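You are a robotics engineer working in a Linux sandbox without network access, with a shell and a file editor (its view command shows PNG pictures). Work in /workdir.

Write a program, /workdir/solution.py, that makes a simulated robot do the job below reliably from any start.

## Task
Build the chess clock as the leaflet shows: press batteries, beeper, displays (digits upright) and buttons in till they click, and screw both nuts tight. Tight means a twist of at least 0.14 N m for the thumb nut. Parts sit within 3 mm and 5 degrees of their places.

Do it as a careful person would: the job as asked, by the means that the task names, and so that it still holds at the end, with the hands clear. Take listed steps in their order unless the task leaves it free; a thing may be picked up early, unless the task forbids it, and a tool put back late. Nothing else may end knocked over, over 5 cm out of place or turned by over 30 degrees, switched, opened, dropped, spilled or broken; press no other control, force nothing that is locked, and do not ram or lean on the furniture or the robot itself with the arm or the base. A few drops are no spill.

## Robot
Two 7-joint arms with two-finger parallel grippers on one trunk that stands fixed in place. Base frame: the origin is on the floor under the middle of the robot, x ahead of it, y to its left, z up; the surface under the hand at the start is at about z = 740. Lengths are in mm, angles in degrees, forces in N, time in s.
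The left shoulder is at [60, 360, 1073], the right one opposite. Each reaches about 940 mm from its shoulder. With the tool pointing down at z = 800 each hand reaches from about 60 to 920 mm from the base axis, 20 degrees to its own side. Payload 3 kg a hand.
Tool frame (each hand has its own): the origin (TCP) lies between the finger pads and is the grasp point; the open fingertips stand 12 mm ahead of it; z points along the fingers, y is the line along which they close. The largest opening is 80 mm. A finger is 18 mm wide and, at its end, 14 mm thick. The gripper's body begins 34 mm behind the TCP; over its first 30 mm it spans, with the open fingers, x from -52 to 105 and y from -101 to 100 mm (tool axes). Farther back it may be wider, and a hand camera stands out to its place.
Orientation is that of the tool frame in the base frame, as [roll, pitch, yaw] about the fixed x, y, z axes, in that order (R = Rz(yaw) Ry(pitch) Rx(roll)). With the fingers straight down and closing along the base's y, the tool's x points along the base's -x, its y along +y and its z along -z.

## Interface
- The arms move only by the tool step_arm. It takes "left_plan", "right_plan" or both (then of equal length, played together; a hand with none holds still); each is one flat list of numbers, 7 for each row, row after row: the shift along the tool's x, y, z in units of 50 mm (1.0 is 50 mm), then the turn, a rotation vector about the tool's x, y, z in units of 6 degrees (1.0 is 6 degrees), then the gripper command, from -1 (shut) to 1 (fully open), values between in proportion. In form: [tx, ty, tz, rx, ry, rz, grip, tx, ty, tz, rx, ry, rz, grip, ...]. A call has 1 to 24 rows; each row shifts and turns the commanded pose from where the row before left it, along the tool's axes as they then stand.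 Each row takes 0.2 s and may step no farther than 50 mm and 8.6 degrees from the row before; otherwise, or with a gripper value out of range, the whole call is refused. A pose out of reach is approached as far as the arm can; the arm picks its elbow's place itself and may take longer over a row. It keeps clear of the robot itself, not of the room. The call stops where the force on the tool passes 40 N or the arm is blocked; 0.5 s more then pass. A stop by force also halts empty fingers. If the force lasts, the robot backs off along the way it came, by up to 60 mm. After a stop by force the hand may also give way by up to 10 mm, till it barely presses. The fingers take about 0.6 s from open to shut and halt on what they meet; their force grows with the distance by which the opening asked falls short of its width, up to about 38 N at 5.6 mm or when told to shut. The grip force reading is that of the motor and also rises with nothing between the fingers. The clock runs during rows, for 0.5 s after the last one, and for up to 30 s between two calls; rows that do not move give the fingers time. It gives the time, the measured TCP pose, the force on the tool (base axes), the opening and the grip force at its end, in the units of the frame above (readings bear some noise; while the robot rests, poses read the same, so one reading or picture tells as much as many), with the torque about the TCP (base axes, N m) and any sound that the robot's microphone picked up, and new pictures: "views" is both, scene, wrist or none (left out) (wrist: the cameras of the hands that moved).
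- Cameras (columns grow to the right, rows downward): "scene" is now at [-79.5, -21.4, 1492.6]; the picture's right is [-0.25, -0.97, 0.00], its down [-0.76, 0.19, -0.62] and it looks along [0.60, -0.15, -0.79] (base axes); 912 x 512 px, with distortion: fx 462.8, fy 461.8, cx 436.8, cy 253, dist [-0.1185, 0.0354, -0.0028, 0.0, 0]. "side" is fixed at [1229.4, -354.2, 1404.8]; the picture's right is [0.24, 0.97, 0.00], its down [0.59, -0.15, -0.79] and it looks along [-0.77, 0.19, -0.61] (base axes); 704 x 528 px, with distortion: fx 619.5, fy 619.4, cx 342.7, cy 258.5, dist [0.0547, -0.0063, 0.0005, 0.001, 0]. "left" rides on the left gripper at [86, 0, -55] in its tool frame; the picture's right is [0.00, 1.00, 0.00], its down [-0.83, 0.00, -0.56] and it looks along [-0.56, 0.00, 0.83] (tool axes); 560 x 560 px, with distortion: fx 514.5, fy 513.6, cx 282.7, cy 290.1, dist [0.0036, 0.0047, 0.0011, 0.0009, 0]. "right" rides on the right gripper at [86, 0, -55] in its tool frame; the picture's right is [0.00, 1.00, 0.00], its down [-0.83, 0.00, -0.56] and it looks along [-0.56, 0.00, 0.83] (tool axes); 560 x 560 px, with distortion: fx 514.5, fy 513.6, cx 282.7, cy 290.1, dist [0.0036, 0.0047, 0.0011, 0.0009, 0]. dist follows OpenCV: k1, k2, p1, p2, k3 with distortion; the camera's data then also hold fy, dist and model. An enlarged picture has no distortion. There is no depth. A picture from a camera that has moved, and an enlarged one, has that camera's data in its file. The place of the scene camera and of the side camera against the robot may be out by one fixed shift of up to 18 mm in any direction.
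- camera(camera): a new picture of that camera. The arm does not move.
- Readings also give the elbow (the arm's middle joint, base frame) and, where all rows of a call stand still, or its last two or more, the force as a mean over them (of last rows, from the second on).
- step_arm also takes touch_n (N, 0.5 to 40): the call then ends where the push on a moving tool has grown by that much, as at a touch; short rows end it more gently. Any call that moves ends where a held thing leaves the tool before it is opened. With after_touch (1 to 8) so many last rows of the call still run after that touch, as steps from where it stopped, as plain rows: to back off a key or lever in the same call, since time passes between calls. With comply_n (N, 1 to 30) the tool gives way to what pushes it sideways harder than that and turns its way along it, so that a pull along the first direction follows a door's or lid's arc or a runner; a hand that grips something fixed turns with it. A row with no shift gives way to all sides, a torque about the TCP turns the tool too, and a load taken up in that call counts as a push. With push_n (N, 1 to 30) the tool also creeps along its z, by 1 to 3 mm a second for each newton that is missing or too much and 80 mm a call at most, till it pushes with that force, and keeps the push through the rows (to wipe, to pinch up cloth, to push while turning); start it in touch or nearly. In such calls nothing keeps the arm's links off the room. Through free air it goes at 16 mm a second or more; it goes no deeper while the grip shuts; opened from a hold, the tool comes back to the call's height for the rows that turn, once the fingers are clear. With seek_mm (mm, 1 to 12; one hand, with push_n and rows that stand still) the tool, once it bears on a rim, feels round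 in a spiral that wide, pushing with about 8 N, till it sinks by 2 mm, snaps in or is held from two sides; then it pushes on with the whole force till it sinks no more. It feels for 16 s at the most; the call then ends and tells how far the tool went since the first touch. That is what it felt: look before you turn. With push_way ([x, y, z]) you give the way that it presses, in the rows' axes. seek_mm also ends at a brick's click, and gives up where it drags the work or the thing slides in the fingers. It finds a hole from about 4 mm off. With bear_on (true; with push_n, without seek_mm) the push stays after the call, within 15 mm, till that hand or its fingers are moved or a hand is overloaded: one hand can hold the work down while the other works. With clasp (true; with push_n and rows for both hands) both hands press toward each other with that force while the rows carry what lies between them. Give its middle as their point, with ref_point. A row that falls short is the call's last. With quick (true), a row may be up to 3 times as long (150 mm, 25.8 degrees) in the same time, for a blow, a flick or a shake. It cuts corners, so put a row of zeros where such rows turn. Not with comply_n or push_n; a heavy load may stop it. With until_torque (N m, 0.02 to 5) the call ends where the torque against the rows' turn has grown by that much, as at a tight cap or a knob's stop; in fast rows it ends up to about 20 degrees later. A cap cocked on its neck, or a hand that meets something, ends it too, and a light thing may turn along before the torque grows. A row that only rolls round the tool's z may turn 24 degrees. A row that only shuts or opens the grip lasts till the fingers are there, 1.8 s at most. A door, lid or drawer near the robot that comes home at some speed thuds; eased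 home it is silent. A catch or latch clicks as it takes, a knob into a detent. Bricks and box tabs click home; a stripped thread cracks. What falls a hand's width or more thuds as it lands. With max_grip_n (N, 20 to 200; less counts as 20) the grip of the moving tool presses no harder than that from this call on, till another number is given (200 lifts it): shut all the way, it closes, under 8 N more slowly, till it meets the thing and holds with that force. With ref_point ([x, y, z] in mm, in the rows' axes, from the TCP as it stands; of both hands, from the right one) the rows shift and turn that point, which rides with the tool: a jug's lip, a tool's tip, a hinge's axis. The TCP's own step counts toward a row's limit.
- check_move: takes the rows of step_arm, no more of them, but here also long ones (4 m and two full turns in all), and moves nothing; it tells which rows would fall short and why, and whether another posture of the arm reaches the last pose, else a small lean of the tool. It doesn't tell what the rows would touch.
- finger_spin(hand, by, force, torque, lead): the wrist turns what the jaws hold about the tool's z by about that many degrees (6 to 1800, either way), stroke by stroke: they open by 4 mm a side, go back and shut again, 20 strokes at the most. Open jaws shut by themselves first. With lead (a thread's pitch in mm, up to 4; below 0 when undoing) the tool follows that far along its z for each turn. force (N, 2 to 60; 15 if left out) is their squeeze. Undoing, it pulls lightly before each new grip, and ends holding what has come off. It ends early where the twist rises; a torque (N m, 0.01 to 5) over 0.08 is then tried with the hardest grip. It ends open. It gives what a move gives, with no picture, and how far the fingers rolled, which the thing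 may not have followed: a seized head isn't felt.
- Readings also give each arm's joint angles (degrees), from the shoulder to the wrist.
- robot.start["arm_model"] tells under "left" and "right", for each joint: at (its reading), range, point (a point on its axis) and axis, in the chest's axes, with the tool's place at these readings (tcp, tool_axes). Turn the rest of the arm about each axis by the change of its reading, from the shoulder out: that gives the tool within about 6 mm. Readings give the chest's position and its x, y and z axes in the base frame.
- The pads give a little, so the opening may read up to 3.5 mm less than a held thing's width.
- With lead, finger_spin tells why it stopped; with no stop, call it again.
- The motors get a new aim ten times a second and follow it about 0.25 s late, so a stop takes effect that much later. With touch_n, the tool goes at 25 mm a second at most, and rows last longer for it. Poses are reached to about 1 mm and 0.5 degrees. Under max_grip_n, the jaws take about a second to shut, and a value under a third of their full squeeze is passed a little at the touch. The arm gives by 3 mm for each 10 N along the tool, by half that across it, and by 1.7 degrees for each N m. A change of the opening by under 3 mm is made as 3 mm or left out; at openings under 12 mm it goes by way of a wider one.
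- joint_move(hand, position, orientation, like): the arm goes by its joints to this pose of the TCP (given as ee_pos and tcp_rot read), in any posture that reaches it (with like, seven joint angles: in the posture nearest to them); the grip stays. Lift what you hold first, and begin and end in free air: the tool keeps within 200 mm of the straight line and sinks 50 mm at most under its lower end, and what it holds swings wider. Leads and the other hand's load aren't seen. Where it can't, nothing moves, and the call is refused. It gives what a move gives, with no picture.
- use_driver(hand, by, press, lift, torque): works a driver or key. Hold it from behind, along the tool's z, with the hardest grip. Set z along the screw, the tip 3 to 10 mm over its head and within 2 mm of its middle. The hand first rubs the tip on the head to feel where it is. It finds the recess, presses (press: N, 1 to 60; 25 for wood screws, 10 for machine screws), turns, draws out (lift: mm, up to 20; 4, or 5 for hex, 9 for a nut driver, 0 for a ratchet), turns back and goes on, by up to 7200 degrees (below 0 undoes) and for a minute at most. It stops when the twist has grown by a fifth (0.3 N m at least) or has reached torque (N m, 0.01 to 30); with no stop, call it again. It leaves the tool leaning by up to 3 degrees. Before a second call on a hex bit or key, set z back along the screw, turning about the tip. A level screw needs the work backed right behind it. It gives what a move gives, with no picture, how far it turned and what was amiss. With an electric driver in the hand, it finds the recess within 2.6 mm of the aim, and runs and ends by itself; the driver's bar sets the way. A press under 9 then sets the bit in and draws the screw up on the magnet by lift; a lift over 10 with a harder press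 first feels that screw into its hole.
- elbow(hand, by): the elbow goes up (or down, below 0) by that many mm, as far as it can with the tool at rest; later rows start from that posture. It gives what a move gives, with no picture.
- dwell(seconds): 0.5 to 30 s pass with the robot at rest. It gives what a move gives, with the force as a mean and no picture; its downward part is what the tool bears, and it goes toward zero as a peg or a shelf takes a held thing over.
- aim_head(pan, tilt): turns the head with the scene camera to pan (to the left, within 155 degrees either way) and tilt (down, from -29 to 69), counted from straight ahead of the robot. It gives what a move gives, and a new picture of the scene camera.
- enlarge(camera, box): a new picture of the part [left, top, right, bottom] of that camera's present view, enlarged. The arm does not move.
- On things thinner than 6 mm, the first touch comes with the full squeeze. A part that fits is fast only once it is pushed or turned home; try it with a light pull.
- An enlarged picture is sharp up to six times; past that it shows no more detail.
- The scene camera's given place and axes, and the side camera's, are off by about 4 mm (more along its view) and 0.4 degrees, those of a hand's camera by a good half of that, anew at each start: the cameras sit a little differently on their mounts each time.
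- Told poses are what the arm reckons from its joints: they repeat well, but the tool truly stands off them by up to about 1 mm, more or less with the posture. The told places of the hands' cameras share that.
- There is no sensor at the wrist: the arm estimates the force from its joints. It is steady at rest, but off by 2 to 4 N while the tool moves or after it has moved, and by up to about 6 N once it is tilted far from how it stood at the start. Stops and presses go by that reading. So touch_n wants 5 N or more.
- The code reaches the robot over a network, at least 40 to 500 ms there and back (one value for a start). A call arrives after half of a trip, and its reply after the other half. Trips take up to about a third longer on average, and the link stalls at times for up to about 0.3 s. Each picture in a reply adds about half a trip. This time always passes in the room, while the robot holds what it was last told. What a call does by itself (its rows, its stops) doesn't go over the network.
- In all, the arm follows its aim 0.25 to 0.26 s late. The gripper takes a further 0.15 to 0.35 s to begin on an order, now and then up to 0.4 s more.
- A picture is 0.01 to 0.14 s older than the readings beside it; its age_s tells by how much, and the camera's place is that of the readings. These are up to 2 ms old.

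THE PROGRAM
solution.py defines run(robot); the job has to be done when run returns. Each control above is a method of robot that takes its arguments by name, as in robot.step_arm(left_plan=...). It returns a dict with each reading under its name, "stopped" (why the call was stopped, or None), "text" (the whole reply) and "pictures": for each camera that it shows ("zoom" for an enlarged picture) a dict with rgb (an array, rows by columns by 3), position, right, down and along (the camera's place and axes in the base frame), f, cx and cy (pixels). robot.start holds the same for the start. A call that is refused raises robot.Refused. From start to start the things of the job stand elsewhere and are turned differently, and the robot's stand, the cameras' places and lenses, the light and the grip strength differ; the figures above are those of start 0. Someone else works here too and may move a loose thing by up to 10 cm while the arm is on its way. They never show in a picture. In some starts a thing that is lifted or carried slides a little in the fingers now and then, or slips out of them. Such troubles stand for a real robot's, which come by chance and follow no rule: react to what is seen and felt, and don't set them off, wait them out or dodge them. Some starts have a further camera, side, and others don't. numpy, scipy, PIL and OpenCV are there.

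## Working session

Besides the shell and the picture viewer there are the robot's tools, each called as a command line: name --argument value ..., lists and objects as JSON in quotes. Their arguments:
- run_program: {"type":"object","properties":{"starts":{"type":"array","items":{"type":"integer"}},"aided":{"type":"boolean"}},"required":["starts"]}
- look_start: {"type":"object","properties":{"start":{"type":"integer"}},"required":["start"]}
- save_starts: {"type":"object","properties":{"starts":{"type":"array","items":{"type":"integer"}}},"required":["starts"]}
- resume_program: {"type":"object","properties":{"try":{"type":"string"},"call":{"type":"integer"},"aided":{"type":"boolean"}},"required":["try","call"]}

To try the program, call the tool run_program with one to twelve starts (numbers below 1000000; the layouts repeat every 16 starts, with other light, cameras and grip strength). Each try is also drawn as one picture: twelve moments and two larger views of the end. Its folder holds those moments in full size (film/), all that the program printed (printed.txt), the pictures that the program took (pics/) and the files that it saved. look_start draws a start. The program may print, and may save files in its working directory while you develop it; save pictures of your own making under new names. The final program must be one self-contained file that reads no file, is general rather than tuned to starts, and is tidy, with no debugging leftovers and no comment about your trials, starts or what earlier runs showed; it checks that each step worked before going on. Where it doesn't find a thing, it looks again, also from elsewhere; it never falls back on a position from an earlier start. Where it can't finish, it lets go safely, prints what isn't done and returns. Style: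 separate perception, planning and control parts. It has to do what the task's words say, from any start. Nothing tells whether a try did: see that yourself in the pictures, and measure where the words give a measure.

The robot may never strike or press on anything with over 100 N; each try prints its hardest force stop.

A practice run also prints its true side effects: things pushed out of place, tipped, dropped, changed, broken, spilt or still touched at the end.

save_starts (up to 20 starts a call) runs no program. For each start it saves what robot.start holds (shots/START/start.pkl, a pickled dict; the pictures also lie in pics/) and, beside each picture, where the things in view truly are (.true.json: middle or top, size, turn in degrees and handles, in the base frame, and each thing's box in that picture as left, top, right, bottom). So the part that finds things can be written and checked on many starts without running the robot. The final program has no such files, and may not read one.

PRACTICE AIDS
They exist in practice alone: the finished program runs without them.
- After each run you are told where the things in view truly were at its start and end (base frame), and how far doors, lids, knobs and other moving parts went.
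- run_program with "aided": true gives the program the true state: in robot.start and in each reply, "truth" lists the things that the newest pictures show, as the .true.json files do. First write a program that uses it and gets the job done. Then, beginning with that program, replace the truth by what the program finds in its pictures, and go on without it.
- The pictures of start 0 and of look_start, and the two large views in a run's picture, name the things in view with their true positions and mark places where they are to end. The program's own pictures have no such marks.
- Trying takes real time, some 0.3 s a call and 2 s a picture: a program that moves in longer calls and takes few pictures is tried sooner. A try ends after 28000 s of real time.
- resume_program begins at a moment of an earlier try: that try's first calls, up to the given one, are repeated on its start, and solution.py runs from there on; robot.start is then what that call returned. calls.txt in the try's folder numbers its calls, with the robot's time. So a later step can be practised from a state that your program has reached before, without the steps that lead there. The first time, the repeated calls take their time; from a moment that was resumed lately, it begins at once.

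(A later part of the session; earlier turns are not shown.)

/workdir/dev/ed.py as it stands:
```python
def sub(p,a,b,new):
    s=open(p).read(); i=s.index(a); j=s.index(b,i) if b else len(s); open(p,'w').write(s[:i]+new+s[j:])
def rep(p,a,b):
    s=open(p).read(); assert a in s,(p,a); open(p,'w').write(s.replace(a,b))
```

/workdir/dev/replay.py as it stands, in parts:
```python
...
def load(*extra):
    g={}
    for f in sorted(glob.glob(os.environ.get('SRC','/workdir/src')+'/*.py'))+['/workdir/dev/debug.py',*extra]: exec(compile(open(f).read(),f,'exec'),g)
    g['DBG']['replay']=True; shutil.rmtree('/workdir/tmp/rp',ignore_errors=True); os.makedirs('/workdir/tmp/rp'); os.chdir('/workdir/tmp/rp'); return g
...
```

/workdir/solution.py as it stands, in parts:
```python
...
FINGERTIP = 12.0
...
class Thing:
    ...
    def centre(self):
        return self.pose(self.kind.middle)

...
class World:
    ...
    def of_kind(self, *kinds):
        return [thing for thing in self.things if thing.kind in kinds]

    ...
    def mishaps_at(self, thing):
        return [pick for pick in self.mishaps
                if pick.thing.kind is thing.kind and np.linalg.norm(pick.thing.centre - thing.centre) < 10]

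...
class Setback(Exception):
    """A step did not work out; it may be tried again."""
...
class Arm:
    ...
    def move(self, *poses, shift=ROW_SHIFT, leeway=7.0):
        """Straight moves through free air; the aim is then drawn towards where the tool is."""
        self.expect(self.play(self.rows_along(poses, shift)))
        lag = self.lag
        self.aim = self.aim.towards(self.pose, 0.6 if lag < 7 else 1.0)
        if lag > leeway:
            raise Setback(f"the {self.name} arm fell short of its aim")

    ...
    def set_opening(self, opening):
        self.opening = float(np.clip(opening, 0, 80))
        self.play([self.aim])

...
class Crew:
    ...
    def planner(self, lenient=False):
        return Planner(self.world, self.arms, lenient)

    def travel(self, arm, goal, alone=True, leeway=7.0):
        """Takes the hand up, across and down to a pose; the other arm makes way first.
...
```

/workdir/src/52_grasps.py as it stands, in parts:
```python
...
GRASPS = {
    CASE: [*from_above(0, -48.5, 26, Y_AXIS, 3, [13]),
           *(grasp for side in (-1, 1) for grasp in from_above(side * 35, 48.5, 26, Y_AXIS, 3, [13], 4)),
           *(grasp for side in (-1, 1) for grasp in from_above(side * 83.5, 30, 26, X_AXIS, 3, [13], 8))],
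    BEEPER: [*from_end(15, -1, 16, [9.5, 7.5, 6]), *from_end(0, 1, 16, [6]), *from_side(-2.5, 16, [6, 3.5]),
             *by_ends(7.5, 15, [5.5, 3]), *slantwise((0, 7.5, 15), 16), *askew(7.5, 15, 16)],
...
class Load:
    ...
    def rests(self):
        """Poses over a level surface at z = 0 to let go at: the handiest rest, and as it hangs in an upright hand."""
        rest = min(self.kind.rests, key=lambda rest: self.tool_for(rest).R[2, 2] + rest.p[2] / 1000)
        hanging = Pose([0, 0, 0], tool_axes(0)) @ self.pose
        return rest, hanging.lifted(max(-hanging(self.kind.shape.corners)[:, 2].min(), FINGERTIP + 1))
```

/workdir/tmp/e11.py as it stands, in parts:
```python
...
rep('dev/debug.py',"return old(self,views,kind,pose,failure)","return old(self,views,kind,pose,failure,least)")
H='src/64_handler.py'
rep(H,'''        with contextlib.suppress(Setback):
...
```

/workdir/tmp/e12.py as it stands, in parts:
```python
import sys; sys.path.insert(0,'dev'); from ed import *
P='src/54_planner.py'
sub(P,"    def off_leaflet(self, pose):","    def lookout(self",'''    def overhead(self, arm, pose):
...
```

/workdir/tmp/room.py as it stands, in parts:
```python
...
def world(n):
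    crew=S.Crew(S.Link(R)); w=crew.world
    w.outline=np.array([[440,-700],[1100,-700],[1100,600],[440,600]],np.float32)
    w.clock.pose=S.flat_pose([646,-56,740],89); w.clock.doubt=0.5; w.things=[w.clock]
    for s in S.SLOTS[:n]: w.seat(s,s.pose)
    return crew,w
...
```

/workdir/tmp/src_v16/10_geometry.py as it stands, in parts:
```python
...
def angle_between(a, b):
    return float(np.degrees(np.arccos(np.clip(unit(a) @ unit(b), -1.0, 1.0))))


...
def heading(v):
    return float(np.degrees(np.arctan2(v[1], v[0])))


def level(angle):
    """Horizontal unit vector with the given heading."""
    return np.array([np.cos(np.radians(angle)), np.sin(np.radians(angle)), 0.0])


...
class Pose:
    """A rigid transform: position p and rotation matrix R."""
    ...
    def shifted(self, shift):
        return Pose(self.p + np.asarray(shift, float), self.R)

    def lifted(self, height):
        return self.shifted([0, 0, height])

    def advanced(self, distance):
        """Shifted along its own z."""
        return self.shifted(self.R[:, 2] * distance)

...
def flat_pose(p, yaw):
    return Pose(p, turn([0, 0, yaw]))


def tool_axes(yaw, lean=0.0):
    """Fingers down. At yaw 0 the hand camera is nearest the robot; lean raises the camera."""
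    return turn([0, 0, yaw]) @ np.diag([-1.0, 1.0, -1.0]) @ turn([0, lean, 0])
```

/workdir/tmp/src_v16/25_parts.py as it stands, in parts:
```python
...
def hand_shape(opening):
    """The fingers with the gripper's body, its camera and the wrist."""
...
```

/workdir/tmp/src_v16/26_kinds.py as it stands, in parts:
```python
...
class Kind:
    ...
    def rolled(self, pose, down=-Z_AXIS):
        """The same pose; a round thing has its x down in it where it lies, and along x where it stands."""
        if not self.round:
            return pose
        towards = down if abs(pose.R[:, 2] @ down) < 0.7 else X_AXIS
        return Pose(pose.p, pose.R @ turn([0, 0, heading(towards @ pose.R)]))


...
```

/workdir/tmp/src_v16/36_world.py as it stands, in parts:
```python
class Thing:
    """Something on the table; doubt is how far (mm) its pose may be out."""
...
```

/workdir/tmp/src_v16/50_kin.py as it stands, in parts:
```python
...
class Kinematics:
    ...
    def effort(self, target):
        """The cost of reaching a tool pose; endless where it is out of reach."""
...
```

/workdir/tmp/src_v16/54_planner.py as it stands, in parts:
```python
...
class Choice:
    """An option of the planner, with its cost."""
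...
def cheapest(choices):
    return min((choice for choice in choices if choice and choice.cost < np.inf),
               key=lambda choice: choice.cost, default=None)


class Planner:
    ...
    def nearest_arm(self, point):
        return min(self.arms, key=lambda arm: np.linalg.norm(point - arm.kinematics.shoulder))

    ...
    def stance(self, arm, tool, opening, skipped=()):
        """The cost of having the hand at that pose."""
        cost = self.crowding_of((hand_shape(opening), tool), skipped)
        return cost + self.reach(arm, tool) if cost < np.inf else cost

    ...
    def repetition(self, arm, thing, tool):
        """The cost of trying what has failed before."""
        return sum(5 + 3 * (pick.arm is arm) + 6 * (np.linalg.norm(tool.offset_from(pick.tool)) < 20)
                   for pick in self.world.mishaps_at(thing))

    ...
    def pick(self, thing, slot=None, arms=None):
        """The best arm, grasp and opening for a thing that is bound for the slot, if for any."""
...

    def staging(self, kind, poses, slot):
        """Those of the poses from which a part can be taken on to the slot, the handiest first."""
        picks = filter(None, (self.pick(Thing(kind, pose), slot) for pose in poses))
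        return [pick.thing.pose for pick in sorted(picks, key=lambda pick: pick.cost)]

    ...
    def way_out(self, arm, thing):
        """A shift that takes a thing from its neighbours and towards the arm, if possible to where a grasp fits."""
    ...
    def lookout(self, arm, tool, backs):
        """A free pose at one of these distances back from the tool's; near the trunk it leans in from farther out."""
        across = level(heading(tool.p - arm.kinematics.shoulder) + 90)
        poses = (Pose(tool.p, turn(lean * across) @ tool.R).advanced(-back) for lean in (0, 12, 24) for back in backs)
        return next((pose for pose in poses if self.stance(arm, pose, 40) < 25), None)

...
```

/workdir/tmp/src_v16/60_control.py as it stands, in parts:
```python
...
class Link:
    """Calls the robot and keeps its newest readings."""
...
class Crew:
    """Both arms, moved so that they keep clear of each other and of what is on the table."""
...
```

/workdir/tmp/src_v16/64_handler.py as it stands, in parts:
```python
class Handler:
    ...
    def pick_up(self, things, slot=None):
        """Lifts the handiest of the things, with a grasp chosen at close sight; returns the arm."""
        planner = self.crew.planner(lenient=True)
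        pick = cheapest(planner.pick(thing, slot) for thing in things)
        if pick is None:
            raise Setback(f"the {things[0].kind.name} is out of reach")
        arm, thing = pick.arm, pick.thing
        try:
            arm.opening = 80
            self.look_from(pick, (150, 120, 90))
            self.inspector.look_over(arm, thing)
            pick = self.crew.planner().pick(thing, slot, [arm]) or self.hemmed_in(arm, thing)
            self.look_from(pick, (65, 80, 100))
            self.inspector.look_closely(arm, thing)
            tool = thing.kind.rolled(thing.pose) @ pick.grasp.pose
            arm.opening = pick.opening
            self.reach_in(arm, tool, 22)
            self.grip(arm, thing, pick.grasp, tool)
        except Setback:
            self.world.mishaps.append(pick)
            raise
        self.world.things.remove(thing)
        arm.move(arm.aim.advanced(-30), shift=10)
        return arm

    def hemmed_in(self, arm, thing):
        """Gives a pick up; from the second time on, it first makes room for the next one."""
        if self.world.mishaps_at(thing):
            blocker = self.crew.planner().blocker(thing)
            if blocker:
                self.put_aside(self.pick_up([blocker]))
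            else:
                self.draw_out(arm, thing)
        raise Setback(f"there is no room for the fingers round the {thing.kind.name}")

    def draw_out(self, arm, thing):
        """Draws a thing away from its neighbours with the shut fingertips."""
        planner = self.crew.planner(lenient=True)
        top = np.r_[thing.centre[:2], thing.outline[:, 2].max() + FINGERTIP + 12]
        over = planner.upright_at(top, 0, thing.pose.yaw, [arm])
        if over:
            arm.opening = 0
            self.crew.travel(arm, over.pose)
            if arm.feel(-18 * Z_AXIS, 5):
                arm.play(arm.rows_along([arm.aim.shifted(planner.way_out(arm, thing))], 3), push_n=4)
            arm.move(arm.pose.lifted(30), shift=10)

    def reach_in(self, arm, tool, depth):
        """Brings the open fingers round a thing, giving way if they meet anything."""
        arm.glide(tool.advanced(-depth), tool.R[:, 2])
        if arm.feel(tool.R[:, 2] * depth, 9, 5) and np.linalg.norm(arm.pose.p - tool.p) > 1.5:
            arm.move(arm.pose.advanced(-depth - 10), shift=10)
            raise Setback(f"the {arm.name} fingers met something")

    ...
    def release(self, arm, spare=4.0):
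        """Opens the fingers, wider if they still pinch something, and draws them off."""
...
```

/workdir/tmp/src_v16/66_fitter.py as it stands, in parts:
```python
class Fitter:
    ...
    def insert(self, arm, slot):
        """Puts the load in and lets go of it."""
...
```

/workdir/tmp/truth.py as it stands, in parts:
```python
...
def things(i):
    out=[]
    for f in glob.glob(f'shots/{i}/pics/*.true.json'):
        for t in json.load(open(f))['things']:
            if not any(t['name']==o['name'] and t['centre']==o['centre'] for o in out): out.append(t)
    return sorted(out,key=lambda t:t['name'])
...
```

resume_program --try "070_start2071" --call 421 --aided true

```text
start 2071: the program ran to its end; ended at 748 s after 24 calls; force stops 0; side effects: none; picture: runs/079_start2071/film.png
truly, at the start (base frame, mm): clock case middle [725.0, 7.0, 764.0], turned -90.0 degrees; circuit board middle [738.0, 198.0, 763.0], turned -67.0 degrees; rocker bar middle [672.0, -180.0, 760.0], turned -90.0 degrees; clock cover middle [877.0, -284.0, 754.0], turned -22.0 degrees; white plunger middle [813.0, -111.0, 758.0], turned 172.0 degrees; black plunger middle [857.0, -135.0, 758.0], turned 147.0 degrees; battery middle [586.0, 404.0, 747.0], turned -18.0 degrees; battery middle [594.0, 242.0, 755.0], turned 49.0 degrees; beeper middle [630.0, -11.0, 747.0], turned -134.0 degrees; clock display middle [839.0, 238.0, 747.0], turned -75.0 degrees; clock display middle [534.0, 194.0, 747.0], turned -105.0 degrees; push button middle [825.0, -49.0, 746.0], turned 12.0 degrees; push button middle [616.0, -61.0, 746.0], turned -1.0 degrees; push button middle [574.0, 5.0, 746.0], turned -136.0 degrees; push button middle [622.0, 31.0,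 746.0], turned 13.0 degrees; thumb nut middle [628.0, -312.0, 755.0], turned -54.0 degrees
truly, at the end (base frame, mm): clock case middle [622.0, 31.0, 764.0], turned -15.0 degrees; circuit board middle [619.0, 18.0, 770.0], turned -14.0 degrees; rocker bar middle [672.0, -180.0, 760.0], turned -90.0 degrees; clock cover middle [877.0, -284.0, 754.0], turned -22.0 degrees; white plunger middle [876.0, -44.0, 749.0], turned 138.0 degrees; black plunger middle [857.0, -135.0, 758.0], turned 147.0 degrees; clock display middle [663.0, 19.0, 773.0], turned -14.0 degrees; clock display middle [582.0, 40.0, 773.0], turned -14.0 degrees; push button middle [825.0, -49.0, 746.0], turned 12.0 degrees; push button middle [616.0, -61.0, 746.0], turned -1.0 degrees; push button middle [577.0, 10.0, 777.0], turned 112.0 degrees; push button middle [767.0, -161.0, 747.0], turned 0.0 degrees; thumb nut middle [628.0, -312.0, 755.0], turned -54.0 degrees; thumb nut middle [530.0, -275.0, 747.0], turned 58.0 degrees; parts board middle [635.0, -240.0, 751.0], turned -90.0 degrees; leaflet middle [1034.0, 86.0, 873.0], turned -85.0 degrees
0 [816.2, -166.5, 900.0] [179.8, 0.4, -79.1] [0.0, -0.9, 1.3] None [([813.0, -111.0, 758.0], 0)]
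1 [813.6, -166.2, 896.9] [179.9, 0.4, -71.7] [-0.7, -0.2, -0.2] None [([813.0, -111.0, 758.0], 0)]
2 [811.6, -165.0, 893.7] [179.9, 0.4, -64.5] [-0.3, -0.1, 0.2] None [([813.0, -111.0, 758.0], 0)]
3 [809.6, -164.9, 890.1] [-180.0, 0.4, -57.3] [0.2, -0.5, 0.1] None [([813.0, -111.0, 758.0], 0)]
4 [807.6, -164.3, 886.6] [179.9, 0.4, -49.9] [0.0, -0.6, 0.5] None [([813.0, -111.0, 758.0], 0)]
5 [805.1, -163.0, 883.7] [-179.8, 0.2, -42.7] [1.2, 0.4, -0.6] None [([813.0, -111.0, 758.0], 0)]
6 [803.7, -163.1, 879.8] [-179.9, 0.1, -35.4] [0.2, -0.1, 0.3] None [([813.0, -111.0, 758.0], 0)]
7 [800.7, -162.8, 876.1] [-179.9, 0.1, -28.0] [0.9, 0.6, 0.8] None [([813.0, -111.0, 758.0], 0)]
8 [798.8, -162.2, 872.6] [-179.9, 0.1, -20.8] [0.3, -0.2, 0.9] None [([813.0, -111.0, 758.0], 0)]
9 [797.3, -161.4, 869.8] [-179.9, 0.1, -13.4] [0.6, -1.0, 0.0] None [([813.0, -111.0, 758.0], 0)]
10 [794.4, -160.0, 866.3] [-179.9, 0.1, -6.0] [0.9, -0.3, 1.0] None [([813.0, -111.0, 758.0], 0)]
11 [792.4, -159.4, 863.4] [-179.9, 0.0, 1.7] [1.1, -0.6, -0.4] None [([813.0, -111.0, 758.0], 0)]
12 [789.8, -158.9, 859.8] [-179.9, 0.1, 8.7] [0.6, -0.3, 0.0] None [([813.0, -111.0, 758.0], 0)]
13 [788.3, -158.9, 855.9] [-179.5, -0.2, 16.1] [0.3, 0.6, 0.5] None [([813.0, -111.0, 758.0], 0)]
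14 [786.0, -158.3, 852.3] [-179.5, -0.1, 23.5] [0.5, 0.6, 1.3] None [([813.0, -111.0, 758.0], 0)]
15 [784.3, -157.9, 850.0] [-179.5, -0.1, 30.8] [1.1, -0.5, 0.7] None [([813.0, -111.0, 758.0], 0)]
16 [781.7, -157.5, 845.8] [-179.5, -0.1, 38.1] [-0.3, 0.4, 1.5] None [([813.0, -111.0, 758.0], 0)]
17 [779.9, -156.7, 842.8] [-179.5, -0.1, 45.4] [0.5, 0.1, -0.4] None [([868.0, -51.0, 751.0], 74)]
18 [777.4, -154.2, 839.7] [-179.8, -0.1, 52.5] [0.8, 0.5, -0.3] None [([876.0, -44.0, 749.0], 74)]
19 [775.4, -154.9, 835.7] [-179.8, -0.2, 60.1] [1.2, 0.4, 0.8] None [([876.0, -44.0, 749.0], 74)]
20 [772.9, -154.5, 832.3] [180.0, -0.1, 67.0] [0.9, 0.8, 1.7] None [([876.0, -44.0, 749.0], 74)]
21 [771.3, -154.5, 829.9] [180.0, -0.3, 73.3] [0.0, 0.3, 0.7] None [([876.0, -44.0, 749.0], 74)]
22 [771.0, -154.4, 829.9] [-179.9, -0.3, 73.4] [0.6, 0.4, 0.5] None [([876.0, -44.0, 749.0], 74)]
23 [771.0, -154.3, 829.9] [-179.9, -0.3, 73.5] [0.6, 0.5, 0.5] None [([876.0, -44.0, 749.0], 74)]
```

```bash
cd /workdir && cp tmp/final_v16.py solution.py; cat runs/079_start2071/printed.txt | cut -c1-200
```

```text
0 [816.2, -166.5, 900.0] [179.8, 0.4, -79.1] [0.0, -0.9, 1.3] None [([813.0, -111.0, 758.0], 0)]
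1 [813.6, -166.2, 896.9] [179.9, 0.4, -71.7] [-0.7, -0.2, -0.2] None [([813.0, -111.0, 758.0], 0)]
2 [811.6, -165.0, 893.7] [179.9, 0.4, -64.5] [-0.3, -0.1, 0.2] None [([813.0, -111.0, 758.0], 0)]
3 [809.6, -164.9, 890.1] [-180.0, 0.4, -57.3] [0.2, -0.5, 0.1] None [([813.0, -111.0, 758.0], 0)]
4 [807.6, -164.3, 886.6] [179.9, 0.4, -49.9] [0.0, -0.6, 0.5] None [([813.0, -111.0, 758.0], 0)]
5 [805.1, -163.0, 883.7] [-179.8, 0.2, -42.7] [1.2, 0.4, -0.6] None [([813.0, -111.0, 758.0], 0)]
6 [803.7, -163.1, 879.8] [-179.9, 0.1, -35.4] [0.2, -0.1, 0.3] None [([813.0, -111.0, 758.0], 0)]
7 [800.7, -162.8, 876.1] [-179.9, 0.1, -28.0] [0.9, 0.6, 0.8] None [([813.0, -111.0, 758.0], 0)]
8 [798.8, -162.2, 872.6] [-179.9, 0.1, -20.8] [0.3, -0.2, 0.9] None [([813.0, -111.0, 758.0], 0)]
9 [797.3, -161.4, 869.8] [-179.9, 0.1, -13.4] [0.6, -1.0, 0.0] None [([813.0, -111.0, 758.0], 0)]
10 [794.4, -160.0, 866.3] [-179.9, 0.1, -6.0] [0.9, -0.3, 1.0] None [([813.0, -111.0, 758.0], 0)]
11 [792.4, -159.4, 863.4] [-179.9, 0.0, 1.7] [1.1, -0.6, -0.4] None [([813.0, -111.0, 758.0], 0)]
12 [789.8, -158.9, 859.8] [-179.9, 0.1, 8.7] [0.6, -0.3, 0.0] None [([813.0, -111.0, 758.0], 0)]
13 [788.3, -158.9, 855.9] [-179.5, -0.2, 16.1] [0.3, 0.6, 0.5] None [([813.0, -111.0, 758.0], 0)]
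14 [786.0, -158.3, 852.3] [-179.5, -0.1, 23.5] [0.5, 0.6, 1.3] None [([813.0, -111.0, 758.0], 0)]
15 [784.3, -157.9, 850.0] [-179.5, -0.1, 30.8] [1.1, -0.5, 0.7] None [([813.0, -111.0, 758.0], 0)]
16 [781.7, -157.5, 845.8] [-179.5, -0.1, 38.1] [-0.3, 0.4, 1.5] None [([813.0, -111.0, 758.0], 0)]
17 [779.9, -156.7, 842.8] [-179.5, -0.1, 45.4] [0.5, 0.1, -0.4] None [([868.0, -51.0, 751.0], 74)]
18 [777.4, -154.2, 839.7] [-179.8, -0.1, 52.5] [0.8, 0.5, -0.3] None [([876.0, -44.0, 749.0], 74)]
19 [775.4, -154.9, 835.7] [-179.8, -0.2, 60.1] [1.2, 0.4, 0.8] None [([876.0, -44.0, 749.0], 74)]
20 [772.9, -154.5, 832.3] [180.0, -0.1, 67.0] [0.9, 0.8, 1.7] None [([876.0, -44.0, 749.0], 74)]
21 [771.3, -154.5, 829.9] [180.0, -0.3, 73.3] [0.0, 0.3, 0.7] None [([876.0, -44.0, 749.0], 74)]
22 [771.0, -154.4, 829.9] [-179.9, -0.3, 73.4] [0.6, 0.4, 0.5] None [([876.0, -44.0, 749.0], 74)]
23 [771.0, -154.3, 829.9] [-179.9, -0.3, 73.5] [0.6, 0.5, 0.5] None [([876.0, -44.0, 749.0], 74)]
```

```bash
cd /workdir && grep -n "def tool_axes" -A8 src/10_geometry.py; grep -n "def tilt" -B1 -A4 src/10_geometry.py; sed -n 1,62p src/26_kinds.py; cat > tmp/far2.py <<'E'
import sys,pickle,numpy as np,time,importlib
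sys.path.insert(0,'.'); sys.path.insert(0,'tmp')
S=importlib.import_module(sys.argv[1])
class R:
    start=pickle.load(open('shots/2071/start.pkl','rb'))
    class Refused(Exception): pass
crew=S.Crew(S.Link(R)); w=crew.world
w.outline=np.array([[440,-700],[1100,-700],[1100,600],[440,600]],np.float32)
w.clock.pose=S.flat_pose([600,300,740],89); w.things=[w.clock]
arm=crew.arms[1]; sh=arm.kinematics.shoulder
for lean in (0,12,24,30,36,42,48):
    out=[]
    for flip in (0,180):
        best=0
        for d in range(740,960,5):
            p=np.r_[(sh+d*S.level(15))[:2],752]
            if arm.kinematics.effort(S.Pose(p,S.tool_axes(15+flip,lean if flip else -lean)))<np.inf: best=d; e=arm.kinematics.effort(S.Pose(p,S.tool_axes(15+flip,lean if flip else -lean)))
        out.append((best,round(e)))
    print(lean,out)
for kind in [S.CASE,*S.PARTS]:
    if kind is S.BLACK_PLUNGER: continue
    for i,rest in enumerate(kind.rests[:3]):
        res=[]
        for yaw in range(0,180 if not kind.round else 360,45 if kind.round else 30):
            lo,hi=740,960
            while hi-lo>8:
                d=(lo+hi)/2
                t=S.Thing(kind,S.flat_pose(np.r_[(sh+d*S.level(15))[:2],740],yaw+15)@rest,0.5)
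                t.pose=t.pose.shifted(np.r_[(sh+d*S.level(15)-t.centre)[:2],0])
                pose=kind.rolled(t.pose)
                ok=any(S.angle_between((pose@g.pose).R[:,2],-S.Z_AXIS)<=36 and np.linalg.norm((pose@g.pose)(S.WRIST)-sh)<795 and (pose@g.pose)(S.hand_shape(g.width+4.5).probes)[:,2].min()>740.6 for g in S.GRASPS[kind])
                lo,hi=(d,hi) if ok else (lo,d)
            res.append(round(lo))
        print(kind.name,i,res,flush=True)
E
timeout 200 python tmp/far2.py final_v16
```

```text
108:def tool_axes(yaw, lean=0.0):
109-    """Fingers down. At yaw 0 the hand camera is nearest the robot; lean raises the camera."""
110-    return turn([0, 0, yaw]) @ np.diag([-1.0, 1.0, -1.0]) @ turn([0, lean, 0])
111-
112-
89-    @property
90:    def tilt(self):
91-        return angle_between(self.R[:, 2], Z_AXIS)
92-
93-
94-def subdivided(poses, shift, angle):
TABLE_Z = 740.0
TRAY_HEIGHT = 8.0


class Kind:
    """A sort of thing: its shape, how many there are, and how it comes to rest."""

    def __init__(self, name, shape, count=1, rests=None, round_=False, sway=0.2, twin=None, face=None,
                 yaws=range(0, 360, 12), apart=150):
        self.name, self.shape, self.count = name, shape, count
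        self.round = round_                 # the same at every turn about its z
        self.sway = sway                    # how far it may be tilted on a tray's ridges
        self.twin = twin                    # the turn after which it looks nearly the same
        self.colours = [colour for colour in (face, shape.colour) if colour]
        self.yaws = yaws                    # the turns at which it is looked for
        self.apart = apart                  # how far apart the turns lie between which only its edges decide
        self.rests = rests or [Pose()]      # on a level surface at z = 0; the first is the usual
        low, high = shape.bounds
        self.middle, self.span = (low + high) / 2, float(np.linalg.norm(high - low))
        self.large = self.span > 150

    def rolled(self, pose, down=-Z_AXIS):
        """The same pose; a round thing has its x down in it where it lies, and along x where it stands."""
        if not self.round:
            return pose
        towards = down if abs(pose.R[:, 2] @ down) < 0.7 else X_AXIS
        return Pose(pose.p, pose.R @ turn([0, 0, heading(towards @ pose.R)]))


def on_side(height, tip=90.0):
    """A round thing that lies with its origin at that height."""
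    return Pose([0, 0, height], turn([0, tip, 0]))


def upside_down(height):
    return on_side(height, 180)


CASE = Kind("case", case_shape())
COVER = Kind("cover", cover_shape(), sway=1.0)
BOARD = Kind("board", board_shape(), sway=8.0)
ROCKER = Kind("rocker bar", rocker_shape(), rests=[Pose([0, 0, 12]), Pose([0, 0, 5])], sway=0.5, apart=360)
ON_EDGE = [Pose([0, 0, 12], turn([roll, 0, 0])) for roll in (-90, 90)]
DISPLAY = Kind("display", display_shape(), 2, [Pose(), upside_down(14), *ON_EDGE], sway=8.0,
               twin=flat_pose([0, 0, 0], 180), face="glass")
BATTERY = Kind("battery", battery_shape(), 2, [on_side(7.25)], True, 6.0, apart=360)
NUT = Kind("nut", nut_shape(), 2, [Pose(), on_side(9.85), upside_down(14)], True, twin=upside_down(18))
BUTTON = Kind("button", button_shape(), 4, [on_side(6.5), Pose(), upside_down(22)], True, 1.0, upside_down(22))
PLUNGER_RESTS = [Pose(), on_side(3.8, 74), on_side(11), upside_down(37)]
WHITE_PLUNGER = Kind("white plunger", plunger_shape("white"), 1, PLUNGER_RESTS, True, apart=20)
BLACK_PLUNGER = Kind("black plunger", plunger_shape("black"), 1, PLUNGER_RESTS, True, apart=20)
BEEPER = Kind("beeper", beeper_shape(), 1, [Pose(), on_side(8), upside_down(15)], True, twin=upside_down(15))
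FACING_THE_WORKER = range(-132, -47, 6)
SQUARE_TRAY = Kind("square tray", square_tray_shape(), yaws=FACING_THE_WORKER)
LONG_TRAY = Kind("long tray", long_tray_shape(), yaws=FACING_THE_WORKER)
LEAFLET = Kind("leaflet", leaflet_shape(), rests=[Pose([0, 0, 3], turn([60, 0, 0]))], yaws=FACING_THE_WORKER)

TRAYS = [SQUARE_TRAY, LONG_TRAY]
PARTS = [COVER, BOARD, ROCKER, DISPLAY, BATTERY, NUT, WHITE_PLUNGER, BUTTON, BLACK_PLUNGER, BEEPER]


0 [(795, 7), (795, 8)]
12 [(835, 8), (835, 9)]
24 [(860, 8), (860, 8)]
30 [(870, 8), (870, 8)]
36 [(880, 9), (880, 10)]
42 [(885, 10), (885, 10)]
48 [(885, 10), (885, 10)]
case 0 [898, 912, 926, 891, 926, 912]
cover 0 [891, 898, 864, 864, 864, 898]
board 0 [871, 864, 864, 884, 864, 864]
rocker bar 0 [891, 871, 829, 788, 829, 871]
rocker bar 1 [891, 871, 829, 781, 829, 871]
display 0 [884, 871, 857, 871, 857, 871]
display 1 [884, 871, 857, 871, 857, 871]
display 2 [871, 857, 850, 864, 850, 857]
battery 0 [878, 850, 871, 850, 878, 850, 871, 850]
nut 0 [871, 871, 871, 871, 871, 871, 871, 871]
nut 1 [878, 850, 871, 843, 878, 843, 871, 850]
nut 2 [871, 871, 871, 871, 871, 871, 871, 871]
white plunger 0 [871, 871, 871, 871, 871, 871, 871, 871]
white plunger 1 [891, 878, 871, 843, 829, 843, 871, 878]
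white plunger 2 [857, 836, 871, 857, 884, 857, 871, 836]
button 0 [836, 843, 871, 843, 836, 843, 871, 843]
button 1 [871, 871, 871, 871, 871, 871, 871, 871]
button 2 [871, 871, 871, 871, 871, 871, 871, 871]
beeper 0 [871, 871, 871, 871, 871, 871, 871, 871]
beeper 1 [878, 850, 871, 843, 878, 843, 871, 850]
beeper 2 [871, 871, 871, 871, 871, 871, 871, 871]
```

```bash
cd /workdir && cat dev/ed.py dev/mk.sh tmp/warm.py; python - <<'E'
import sys; sys.path.insert(0,'dev')
from ed import rep
rep('src/54_planner.py','''    def staging(self, kind, poses, slot):''','''    def towing(self, thing):
        """A steeply leaning pinch across a narrow thing at the edge of the reach, whichever way it is turned."""
        arm, options = self.nearest_arm(thing.centre), []
        outward = (thing.centre - arm.kinematics.shoulder)[:2]
        if np.linalg.norm(outward) < 780:
            return None
        points = thing.pose(thing.kind.shape.points) - thing.centre
        for lean, skew, short in itertools.product((30, 36, 42), (0, -20, 20, -45, 45), (0, 3)):
            yaw = heading(outward) + skew
            across = points[np.abs(points @ level(yaw)) < 20] @ level(yaw + 90)
            opening = round(np.ptp(across)) + 10
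            edge = flat_pose(thing.centre, yaw)([-short, (across.min() + across.max()) / 2, points[:, 2].min() + 2])
            tool = Pose(edge, tool_axes(yaw + 180, lean)) @ Pose([9, 0, -FINGERTIP])
            if opening <= 80:
                cost = short + abs(skew) / 20 + self.stance(arm, tool, opening, [thing])
                options.append(Choice(cost + self.repetition(arm, thing, tool),
                                      thing=thing, arm=arm, tool=tool, opening=opening))
        return cheapest(options)

    def staging(self, kind, poses, slot):''')
rep('src/64_handler.py','''        pick = cheapest(planner.pick(thing, slot) for thing in things)
''','''        pick = cheapest(planner.pick(thing, slot) for thing in things) or cheapest(map(planner.towing, things))
''')
rep('src/64_handler.py','''        """Gives a pick up; from the second time on, it first makes room for the next one."""
        if self.world.mishaps_at(thing):
''','''        """Gives a pick up; it first brings a far thing nearer or, from the second time on, makes room round it."""
        towing = self.crew.planner().towing(thing)
        if towing:
            self.tow(towing)
            raise Setback(f"the {thing.kind.name} had to be drawn nearer")
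        if self.world.mishaps_at(thing):
''')
rep('src/64_handler.py','''    def draw_out(self, arm, thing):''','''    def tow(self, towing):
        """Pinches a thing and draws it over the table towards the arm."""
        arm = towing.arm
        shift = self.crew.planner().way_out(arm, towing.thing)
        self.crew.travel(arm, towing.tool.advanced(-60))
        arm.opening = towing.opening
        self.reach_in(arm, towing.tool, 22)
        arm.set_opening(0)
        arm.move(arm.aim.shifted(shift).lifted(1), shift=4)
        self.release(arm, 8)

    def draw_out(self, arm, thing):''')
E
grep -n "def heading" -A4 src/10_geometry.py;  grep -n "def flat_pose" -A4 src/10_geometry.py; dev/mk.sh; cp solution.py tmp/v17.py; cp tmp/final_v16.py solution.py
cat > tmp/far3.py <<'E'
import sys,pickle,numpy as np,time,importlib
sys.path.insert(0,'.'); sys.path.insert(0,'tmp')
S=importlib.import_module(sys.argv[1])
class R:
    start=pickle.load(open('shots/2071/start.pkl','rb'))
    class Refused(Exception): pass
crew=S.Crew(S.Link(R)); w=crew.world
*T,w.outline=pickle.load(open('tmp/w2071.pkl','rb'))
K={k.name:k for k in [*S.PARTS,*S.TRAYS,S.LEAFLET]}
for n,p,Rm,d in T:
    if n=='clock': w.clock.pose=S.Pose(p,Rm); w.things.append(w.clock)
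    else: w.things.append(S.Thing(K[n],S.Pose(p,Rm),d))
t=w.of_kind(S.WHITE_PLUNGER)[0]; print(t.centre)
t0=time.time(); c=crew.planner().towing(t); print(c and (c.cost,c.tool.p,c.tool.tilt,c.opening,c.tool(S.hand_shape(c.opening).probes)[:,2].min()),time.time()-t0)
print(crew.planner().way_out(c.arm,t), crew.planner().lookout(c.arm,c.tool,(150,120,90)).p)
w.things=[w.clock]; arm=crew.arms[1]; sh=arm.kinematics.shoulder
for kind in [S.CASE,*S.PARTS]:
    if kind is S.BLACK_PLUNGER: continue
    for i,rest in enumerate(kind.rests[:2]):
        res=[]
        for yaw in range(0,180,45):
            lo,hi=780,920
            while hi-lo>8:
                d=(lo+hi)/2
                t=S.Thing(kind,S.flat_pose([0,0,740],yaw+5)@rest,0.5)
                t.pose=t.pose.shifted(np.r_[(sh+d*S.level(5)-t.centre)[:2],0])
                lo,hi=(d,hi) if crew.planner().towing(t) else (lo,d)
            res.append(round(lo))
        print(kind.name,i,res,flush=True)
E
timeout 300 python tmp/far3.py v17
```

```text
def sub(p,a,b,new):
    s=open(p).read(); i=s.index(a); j=s.index(b,i) if b else len(s); open(p,'w').write(s[:i]+new+s[j:])
def rep(p,a,b):
    s=open(p).read(); assert a in s,(p,a); open(p,'w').write(s.replace(a,b))
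#!/bin/bash
# usage: mk.sh extra.py  -> solution.py = src + extra
cd /workdir; cat src/*.py "$@" > solution.py
import sys,pickle
start,n,last=int(sys.argv[1]),int(sys.argv[2]),sys.argv[3]
s=pickle.load(open(f'shots/{start}/start.pkl','rb'))
import json,numpy as np
model=json.loads(json.dumps(s['arm_model'],default=lambda a:np.asarray(a).tolist()))
open('tmp/first.py','w').write(f'''
FIRST=0
LAST={last!r}
MODEL={model!r}
_li=Link.__init__
def _link(self,robot):
    _li(self,robot)
    self.readings['arm_model']=MODEL
    self.readings['pictures']={{n:robot.camera(camera=n)['pictures'][n] for n in ('left','right')}}
Link.__init__=_link
_ji=Job.__init__
def _job(self,robot):
    _ji(self,robot)
    for s in SLOTS[:{n}]:
        self.world.seat(s,s.pose); self.fitter.clicked.add(s)
Job.__init__=_job
'''+(open(sys.argv[4]).read() if len(sys.argv)>4 else ''))
31:def heading(v):
32-    return float(np.degrees(np.arctan2(v[1], v[0])))
33-
34-
35-def level(angle):
104:def flat_pose(p, yaw):
105-    return Pose(p, turn([0, 0, yaw]))
106-
107-
108-def tool_axes(yaw, lean=0.0):
[878.52141537 -57.77704918 748.90659121]
(np.float64(12.415805951086947), array([874.19124011, -60.14251376, 757.0648265 ]), 138.00000000000003, 44, np.float64(742.1249131343081)) 0.12814736366271973
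[-27.25714939  -6.40685628   0.        ] [773.82276152 -60.61505272 868.53655032]
case 0 [780, 780, 780, 780]
cover 0 [780, 780, 780, 780]
board 0 [889, 868, 780, 868]
rocker bar 0 [889, 889, 868, 889]
rocker bar 1 [889, 889, 868, 889]
display 0 [889, 889, 889, 889]
display 1 [889, 889, 889, 889]Traceback (most recent call last):
  File "/workdir/tmp/far3.py", line 27, in <module>
    lo,hi=(d,hi) if crew.planner().towing(t) else (lo,d)
                    ~~~~~~~~~~~~~~~~~~~~~^^^
  File "/workdir/tmp/v17.py", line 1889, in towing
    opening = round(np.ptp(across)) + 10
                    ~~~~~~^^^^^^^^
    return _methods._ptp(a, axis=axis, out=out, **kwargs)
           ~~~~~~~~~~~~~^^^^^^^^^^^^^^^^^^^^^^^^^^^^^^^^^
    umr_maximum(a, axis, None, out, keepdims),
    ~~~~~~~~~~~^^^^^^^^^^^^^^^^^^^^^^^^^^^^^^
ValueError: zero-size array to reduction operation maximum which has no identity
```

```bash
cd /workdir && grep -n "def probes" -B2 -A14 src/20_shape.py; grep -n "def corners" -B2 -A8 src/20_shape.py; python - <<'E'
import sys; sys.path.insert(0,'dev')
from ed import rep
rep('src/54_planner.py','points = thing.pose(thing.kind.shape.points) - thing.centre','points = thing.pose(thing.kind.shape.probes) - thing.centre')
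E
dev/mk.sh; cp solution.py tmp/v17.py; cp tmp/final_v16.py solution.py; timeout 300 python tmp/far3.py v17; grep -n "" runs/070_start2071/calls.txt | sed -n '895,915p' | tr '\n' ';'; cat dev/debug.py | head -70
```

```text
108-
109-    @functools.cached_property
110:    def probes(self):
111-        """Points on the edges and corners, for measuring gaps."""
112-        corners = [list(itertools.product(*box.T)) for box in self.boxes]
113-        rims = [[x, y, z] + radius * level(angle) for x, y, radius, *heights in self.rods
114-                for z in heights for angle in range(0, 360, 45)]
115-        return np.vstack([self.points[::2], *corners, *rims])
116-
117-    @functools.cached_property
118-    def bounds(self):
119-        """The lowest and highest corner of a box round the whole shape."""
120-        x, y, radius, low, high = self.rods.T
121-        corners = np.vstack([*self.boxes, np.c_[x - radius, y - radius, low],
122-                             np.c_[x + radius, y + radius, high]])
123-        return corners.min(0), corners.max(0)
124-
124-
125-    @property
126:    def corners(self):
127-        return np.array(list(itertools.product(*zip(*self.bounds))))
128-
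129-    def edges(self, eye):
130-        """Points and tangents of all edges and of the flanks' outlines, and how far rounding shifts each."""
131-        across = unit(np.cross(self.tangents, self.points - eye))
132-        facing = (across * self.fillets).sum(1, keepdims=True)
133-        radius = np.linalg.norm(self.fillets, axis=1, keepdims=True) / np.sqrt(2)
134-        shifts = np.where(np.abs(facing) > radius, self.fillets - np.sign(facing) * radius * across, 0.3 * self.fillets)
[878.52141537 -57.77704918 748.90659121]
(np.float64(12.41886130156032), array([874.19106824, -60.10600803, 757.0648265 ]), 138.00000000000003, 44, np.float64(742.1249131343081)) 0.1241302490234375
[-27.25714939  -6.40685628   0.        ] [773.82258965 -60.57854699 868.53655032]
case 0 [780, 780, 780, 780]
cover 0 [780, 780, 780, 780]
board 0 [889, 868, 780, 868]
rocker bar 0 [889, 889, 868, 889]
rocker bar 1 [889, 889, 868, 889]
display 0 [889, 889, 889, 889]
display 1 [889, 889, 889, 889]
895:895 2021.9 s enlarge;896:896 2033.6 s dwell;897:897 2034.7 s aim_head;898:898 2034.9 s enlarge;899:899 2035.1 s enlarge;900:900 2035.3 s enlarge;901:901 2035.5 s enlarge;902:902 2035.6 s enlarge;903:903 2035.8 s enlarge;904:904 2049.0 s dwell;905:905 2050.1 s aim_head;906:906 2050.2 s enlarge;907:907 2050.4 s enlarge;908:908 2050.6 s enlarge;909:909 2050.8 s enlarge;910:910 2050.9 s enlarge;911:911 2051.1 s enlarge;912:912 2063.7 s dwell;913:913 2064.8 s aim_head;914:914 2065.0 s enlarge;915:915 2065.2 s enlarge;
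# ---- dev layer
import pickle, base64, os, time, traceback
DBG={'n':0,'calls':0}
Pose.__repr__=lambda self:f'at {np.round(self.p, 1)}, turned {self.yaw:.1f}, tilted {self.tilt:.1f}'
def note(*a): print(f"[{DBG['calls']}]",*a,flush=True)
def overlay(views,shape,pose,tag):
    ims=[]
    for view in views:
        im=np.clip(view.rgb[...,::-1]*(170/max(np.percentile(view.rgb,97),60)),0,255).astype('u1').copy()
        for u in Edges(view,shape,pose).pixels: cv2.circle(im,(int(u[0]*16),int(u[1]*16)),14,(255,255,0),-1,cv2.LINE_AA,4)
        ims.append(im)
    DBG['n']+=1; cv2.imwrite(f"o{DBG['calls']:04d}_{tag.replace(' ','_')}.jpg",np.hstack(ims))
def dump(tag,**k):
    for key,v in k.items():
        if key=='views': k[key]=[dict(rgb=w.rgb,focal=w.focal,centre=w.centre,camera=(w.camera.p,w.camera.R),told=(w.told.p,w.told.R),cast=w.palette.cast,screens=[(shape_name(s),P.p,P.R) for s,P in w.screens]) for w in v]
        elif isinstance(v,Pose): k[key]=(v.p,v.R)
    pickle.dump(k,open(f"d{DBG['calls']:04d}_{tag.replace(' ','_')}.pkl",'wb'))
def shape_name(s):
    for k in [CASE,*PARTS,*TRAYS]:
        if k.shape is s: return k.name
    return round(2*s.boxes[0,:,1].mean().__abs__()-14) if len(s.boxes)==6 else 'clock'
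RAW={}
def wrap_method(cls,name):
    def deco(f):
        old=RAW[name]=getattr(cls,name); setattr(cls,name,lambda self,*a,**k:f(old,self,*a,**k))
    return deco
def r1(v): return np.round(np.asarray(v,float),1).tolist()
def logcall(name,k,r):
    if DBG.get('replay'): return
    if isinstance(r,dict): r={**r,'pictures':{c:{**p,'rgb':cv2.imencode('.png',p['rgb'])[1] if DBG.get('full') else None} for c,p in (r.get('pictures') or {}).items()}}
    with open('log.pkl','ab') as f: pickle.dump((DBG['calls'],name,k,r),f)
@wrap_method(Link,'__init__')
def _(old,self,robot):
    old(self,robot); logcall('start',{},robot.start)
    if 'STATE' in globals():
        pic=dict(rgb=np.random.randint(90,110,(560,560,3)).astype('u1'),f=514.,cx=280.,cy=280.,position=[0,0,0],right=[1,0,0],down=[0,1,0],along=[0,0,1])
        self.readings['pictures']={'left':pic,'right':pic}
@wrap_method(Link,'call')
def _(old,self,name,**k):
    try: r=old(self,name,**k)
    except Setback as e: DBG['calls']+=1; logcall(name,k,str(e)); raise
    DBG['calls']+=1; logcall(name,k,r)
    if r.get('heard') or (r['stopped'] and "row's line" not in r['stopped']): note('   !',name,r.get('heard',''),(r['stopped'] or '')[:110])
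    if name=='finger_spin': note(r[k['hand']+'_ee_pos'],'   ',[l[:150] for l in r['text'].split('\n') if not l.startswith(('left','right','chest','head p','time_s','heard'))])
    return r
@wrap_method(Inspector,'calibrate_hand')
def _(old,self,arm):
    old(self,arm); note('calib',arm.name,r1(arm.correction.offset_from(Pose())),self.world.clock.pose)
@wrap_method(World,'measured')
def _(old,self,views,thing):
    P=old(self,views,thing); overlay(views,thing.kind.shape,P,'m_'+thing.kind.name); dump('m',views=views,kind=thing.kind.name,pose=P,before=thing.pose)
    note(' measured',thing.kind.name,r1(P(thing.kind.middle)),'tilt%.1f'%P.tilt,'d',r1(P(thing.kind.middle)-thing.centre),'sup',[round(edge_support([v],thing.kind.shape,P),2) for v in views]); return P
@wrap_method(World,'tracked')
def _(old,self,views):
    P=old(self,views); k=self.clock.kind; overlay(views,k.shape,P,'t'); note(' clock',r1(P.offset_from(self.clock.pose)[[0,1,2,5]]),'sup',[round(edge_support([v],k.shape,P),2) for v in views]); return P
_held=held_pose
def held_pose(view,kind,believed):
    shape=kind.shape; P,slid=_held(view,kind,believed); n=shape_name(shape); overlay([view],shape,P,'h_'+n); dump('h',views=[view],kind=n,pose=P,before=believed)
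    note(' held',n,r1(P.offset_from(believed)),'sup%.2f'%edge_support([view],shape,P),'SLID' if slid else ''); return P,slid
@wrap_method(Inspector,'confirm')
def _(old,self,views,kind,pose,failure,least=0.2):
    DBG['last']=(views,kind,pose); DBG['sup']=edge_support(views,kind.shape,pose)
    if DBG['sup']<least: overlay(views,kind.shape,pose,'FAIL'); dump('fail',views=views,kind=kind.name,pose=pose)
    return old(self,views,kind,pose,failure,least)
@wrap_method(Inspector,'look_closely')
def _(old,self,arm,thing):
    b=thing.pose; old(self,arm,thing); note(' close',r1(thing.pose.offset_from(b)),'sup%.2f'%DBG['sup']); overlay(DBG['last'][0],thing.kind.shape,thing.pose,'c')
@wrap_method(Inspector,'look_across')
def _(old,self,taker,giver):Traceback (most recent call last):
  File "/workdir/tmp/far3.py", line 27, in <module>
    lo,hi=(d,hi) if crew.planner().towing(t) else (lo,d)
                    ~~~~~~~~~~~~~~~~~~~~~^^^
  File "/workdir/tmp/v17.py", line 1889, in towing
    opening = round(np.ptp(across)) + 10
                    ~~~~~~^^^^^^^^
    return _methods._ptp(a, axis=axis, out=out, **kwargs)
           ~~~~~~~~~~~~~^^^^^^^^^^^^^^^^^^^^^^^^^^^^^^^^^
    umr_maximum(a, axis, None, out, keepdims),
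    ~~~~~~~~~~~^^^^^^^^^^^^^^^^^^^^^^^^^^^^^^
ValueError: zero-size array to reduction operation maximum which has no identity
```

```bash
cd /workdir && python - <<'E'
import sys; sys.path.insert(0,'dev')
from ed import sub
sub('src/54_planner.py','        points = thing.pose(thing.kind.shape.probes) - thing.centre','        return cheapest(options)\n\n    def staging','''        shape = thing.kind.shape
        box = thing.pose(list(itertools.product(*np.linspace(*shape.bounds, 13).T))) - thing.centre
        foot = np.r_[thing.centre[:2], thing.pose(shape.probes)[:, 2].min() + 2]
        for lean, skew, short in itertools.product((30, 36, 42), (0, -20, 20, -45, 45), (0, 3)):
            yaw = heading(outward) + skew
            opening = round(np.ptp(box[np.abs(box @ level(yaw)) < 20] @ level(yaw + 90))) + 10
            tool = Pose(foot - short * level(yaw), tool_axes(yaw + 180, lean)) @ Pose([9, 0, -FINGERTIP])
            if opening <= 80:
                cost = short + abs(skew) / 20 + self.stance(arm, tool, opening, [thing])
                options.append(Choice(cost + self.repetition(arm, thing, tool),
                                      thing=thing, arm=arm, tool=tool, opening=opening))
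''')
E
dev/mk.sh; cp solution.py tmp/v17.py; cp tmp/final_v16.py solution.py; timeout 300 python tmp/far3.py v17; grep -n aim_head runs/070_start2071/calls.txt | head -6; sed -n 70,200p dev/debug.py | grep -n "LAST\|FIRST" 
```

```text
[878.52141537 -57.77704918 748.90659121]
(np.float64(12.615893089764977), array([874.18019963, -57.79748781, 757.0648265 ]), 138.00000000000003, 55, np.float64(742.1249131343081)) 0.1296982765197754
[-27.25714939  -6.40685628   0.        ] [773.81172104 -58.27002677 868.53655032]
case 0 [780, 780, 780, 780]
cover 0 [780, 780, 780, 780]
board 0 [889, 868, 780, 868]
rocker bar 0 [889, 889, 868, 889]
rocker bar 1 [889, 889, 868, 889]
display 0 [889, 889, 889, 889]
display 1 [889, 889, 889, 889]
battery 0 [889, 889, 889, 889]
nut 0 [889, 889, 889, 889]
nut 1 [889, 889, 889, 889]
white plunger 0 [889, 889, 889, 889]
white plunger 1 [889, 889, 889, 889]
button 0 [889, 889, 889, 889]
button 1 [889, 889, 889, 889]
beeper 0 [889, 889, 889, 889]
beeper 1 [889, 889, 889, 889]
5:5 8.6 s aim_head
136:136 282.7 s aim_head
689:689 1157.1 s aim_head
881:881 2006.3 s aim_head
889:889 2020.8 s aim_head
897:897 2034.7 s aim_head
88:    skip=[s.name for s in SLOTS[:FIRST]]
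98:        if name==globals().get('LAST'): return
```

```bash
cd /workdir && sed -n 150,180p dev/debug.py; python tmp/warm.py 2071 14 "put the black plunger in" && sed -i 's/^FIRST=0/FIRST=14/' tmp/first.py && dev/mk.sh dev/debug.py tmp/first.py && python -c "import ast;ast.parse(open('solution.py').read())"
```

```text
@wrap_method(Handler,'look_from')
def _(old,self,pick,backs):
    DBG['ref']=None
    if backs[0]>100: note(' pick',pick.thing.kind.name,pick.arm.name,round(pick.cost),r1(pick.thing.centre))
    return old(self,pick,backs)
@wrap_method(Job,'steps')
def _(old,self):
    skip=[s.name for s in SLOTS[:FIRST]]
    for i,(name,action,needed) in enumerate(old(self)):
        if 'STATE' in globals() and (i<3 or any(s.name in name for s in self.world.seated)): continue
        if any(n in name for n in skip): continue
        def traced(action=action):
            try: action()
            except Setback: raise
            except Exception: traceback.print_exc(file=_sys.stdout); raise
        yield name,traced,needed
        if i==2: save_state(self,'begun')
        if name==globals().get('LAST'): return
@wrap_method(Setback,'__init__')
def _(old,self,*a):
    old(self,*a); note(' SB',str(a[0])[:150])
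@wrap_method(Planner,'meeting')
def _(old,self,giver):
    m=old(self,giver); note(' meeting',m and r1(m.tool.p),m and round(m.cost,1)); return m
run=quiet(run)
```

resume_program --try "070_start2071" --call 880

```text
start 2071: the program ran to its end; ended at 2367 s after 219 calls; force stops 0; side effects: none; picture: runs/080_start2071/film.png
truly, at the start (base frame, mm): clock case middle [725.0, 7.0, 764.0], turned -90.0 degrees; circuit board middle [738.0, 198.0, 763.0], turned -67.0 degrees; rocker bar middle [672.0, -180.0, 760.0], turned -90.0 degrees; clock cover middle [877.0, -284.0, 754.0], turned -22.0 degrees; white plunger middle [813.0, -111.0, 758.0], turned 172.0 degrees; black plunger middle [857.0, -135.0, 758.0], turned 147.0 degrees; battery middle [586.0, 404.0, 747.0], turned -18.0 degrees; battery middle [594.0, 242.0, 755.0], turned 49.0 degrees; beeper middle [630.0, -11.0, 747.0], turned -134.0 degrees; clock display middle [839.0, 238.0, 747.0], turned -75.0 degrees; clock display middle [534.0, 194.0, 747.0], turned -105.0 degrees; push button middle [825.0, -49.0, 746.0], turned 12.0 degrees; push button middle [616.0, -61.0, 746.0], turned -1.0 degrees; push button middle [574.0, 5.0, 746.0], turned -136.0 degrees; push button middle [622.0, 31.0, 746.0], turned 13.0 degrees; thumb nut middle [628.0, -312.0, 755.0], turned -54.0 degrees
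truly, at the end (base frame, mm): clock case middle [623.0, 17.0, 764.0], turned -16.0 degrees; circuit board middle [619.0, 4.0, 770.0], turned -16.0 degrees; rocker bar middle [633.0, 49.0, 770.0], turned -16.0 degrees; clock cover middle [623.0, 17.0, 780.0], turned -17.0 degrees; white plunger middle [586.0, 64.0, 794.0], turned 22.0 degrees; black plunger middle [681.0, 35.0, 793.0], turned 160.0 degrees; battery middle [581.0, 15.0, 755.0], turned -17.0 degrees; battery middle [657.0, -7.0, 755.0], turned 163.0 degrees; beeper middle [619.0, 4.0, 753.0], turned -120.0 degrees; clock display middle [663.0, 4.0, 773.0], turned -16.0 degrees; clock display middle [582.0, 27.0, 773.0], turned -16.0 degrees; push button middle [626.0, -17.0, 777.0], turned -153.0 degrees; push button middle [651.0, -24.0, 777.0], turned -54.0 degrees; push button middle [576.0, -2.0, 777.0], turned 110.0 degrees; push button middle [601.0, -10.0, 777.0], turned -111.0 degrees; thumb nut middle [544.0, 7.0, 788.0], turned -6.0 degrees
The chess clock is built.
```

```bash
cd /workdir && cp tmp/final_v16.py solution.py; cat runs/080_start2071/printed.txt | cut -c1-220 | tail -70
```

```text
The chess clock is built.
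```

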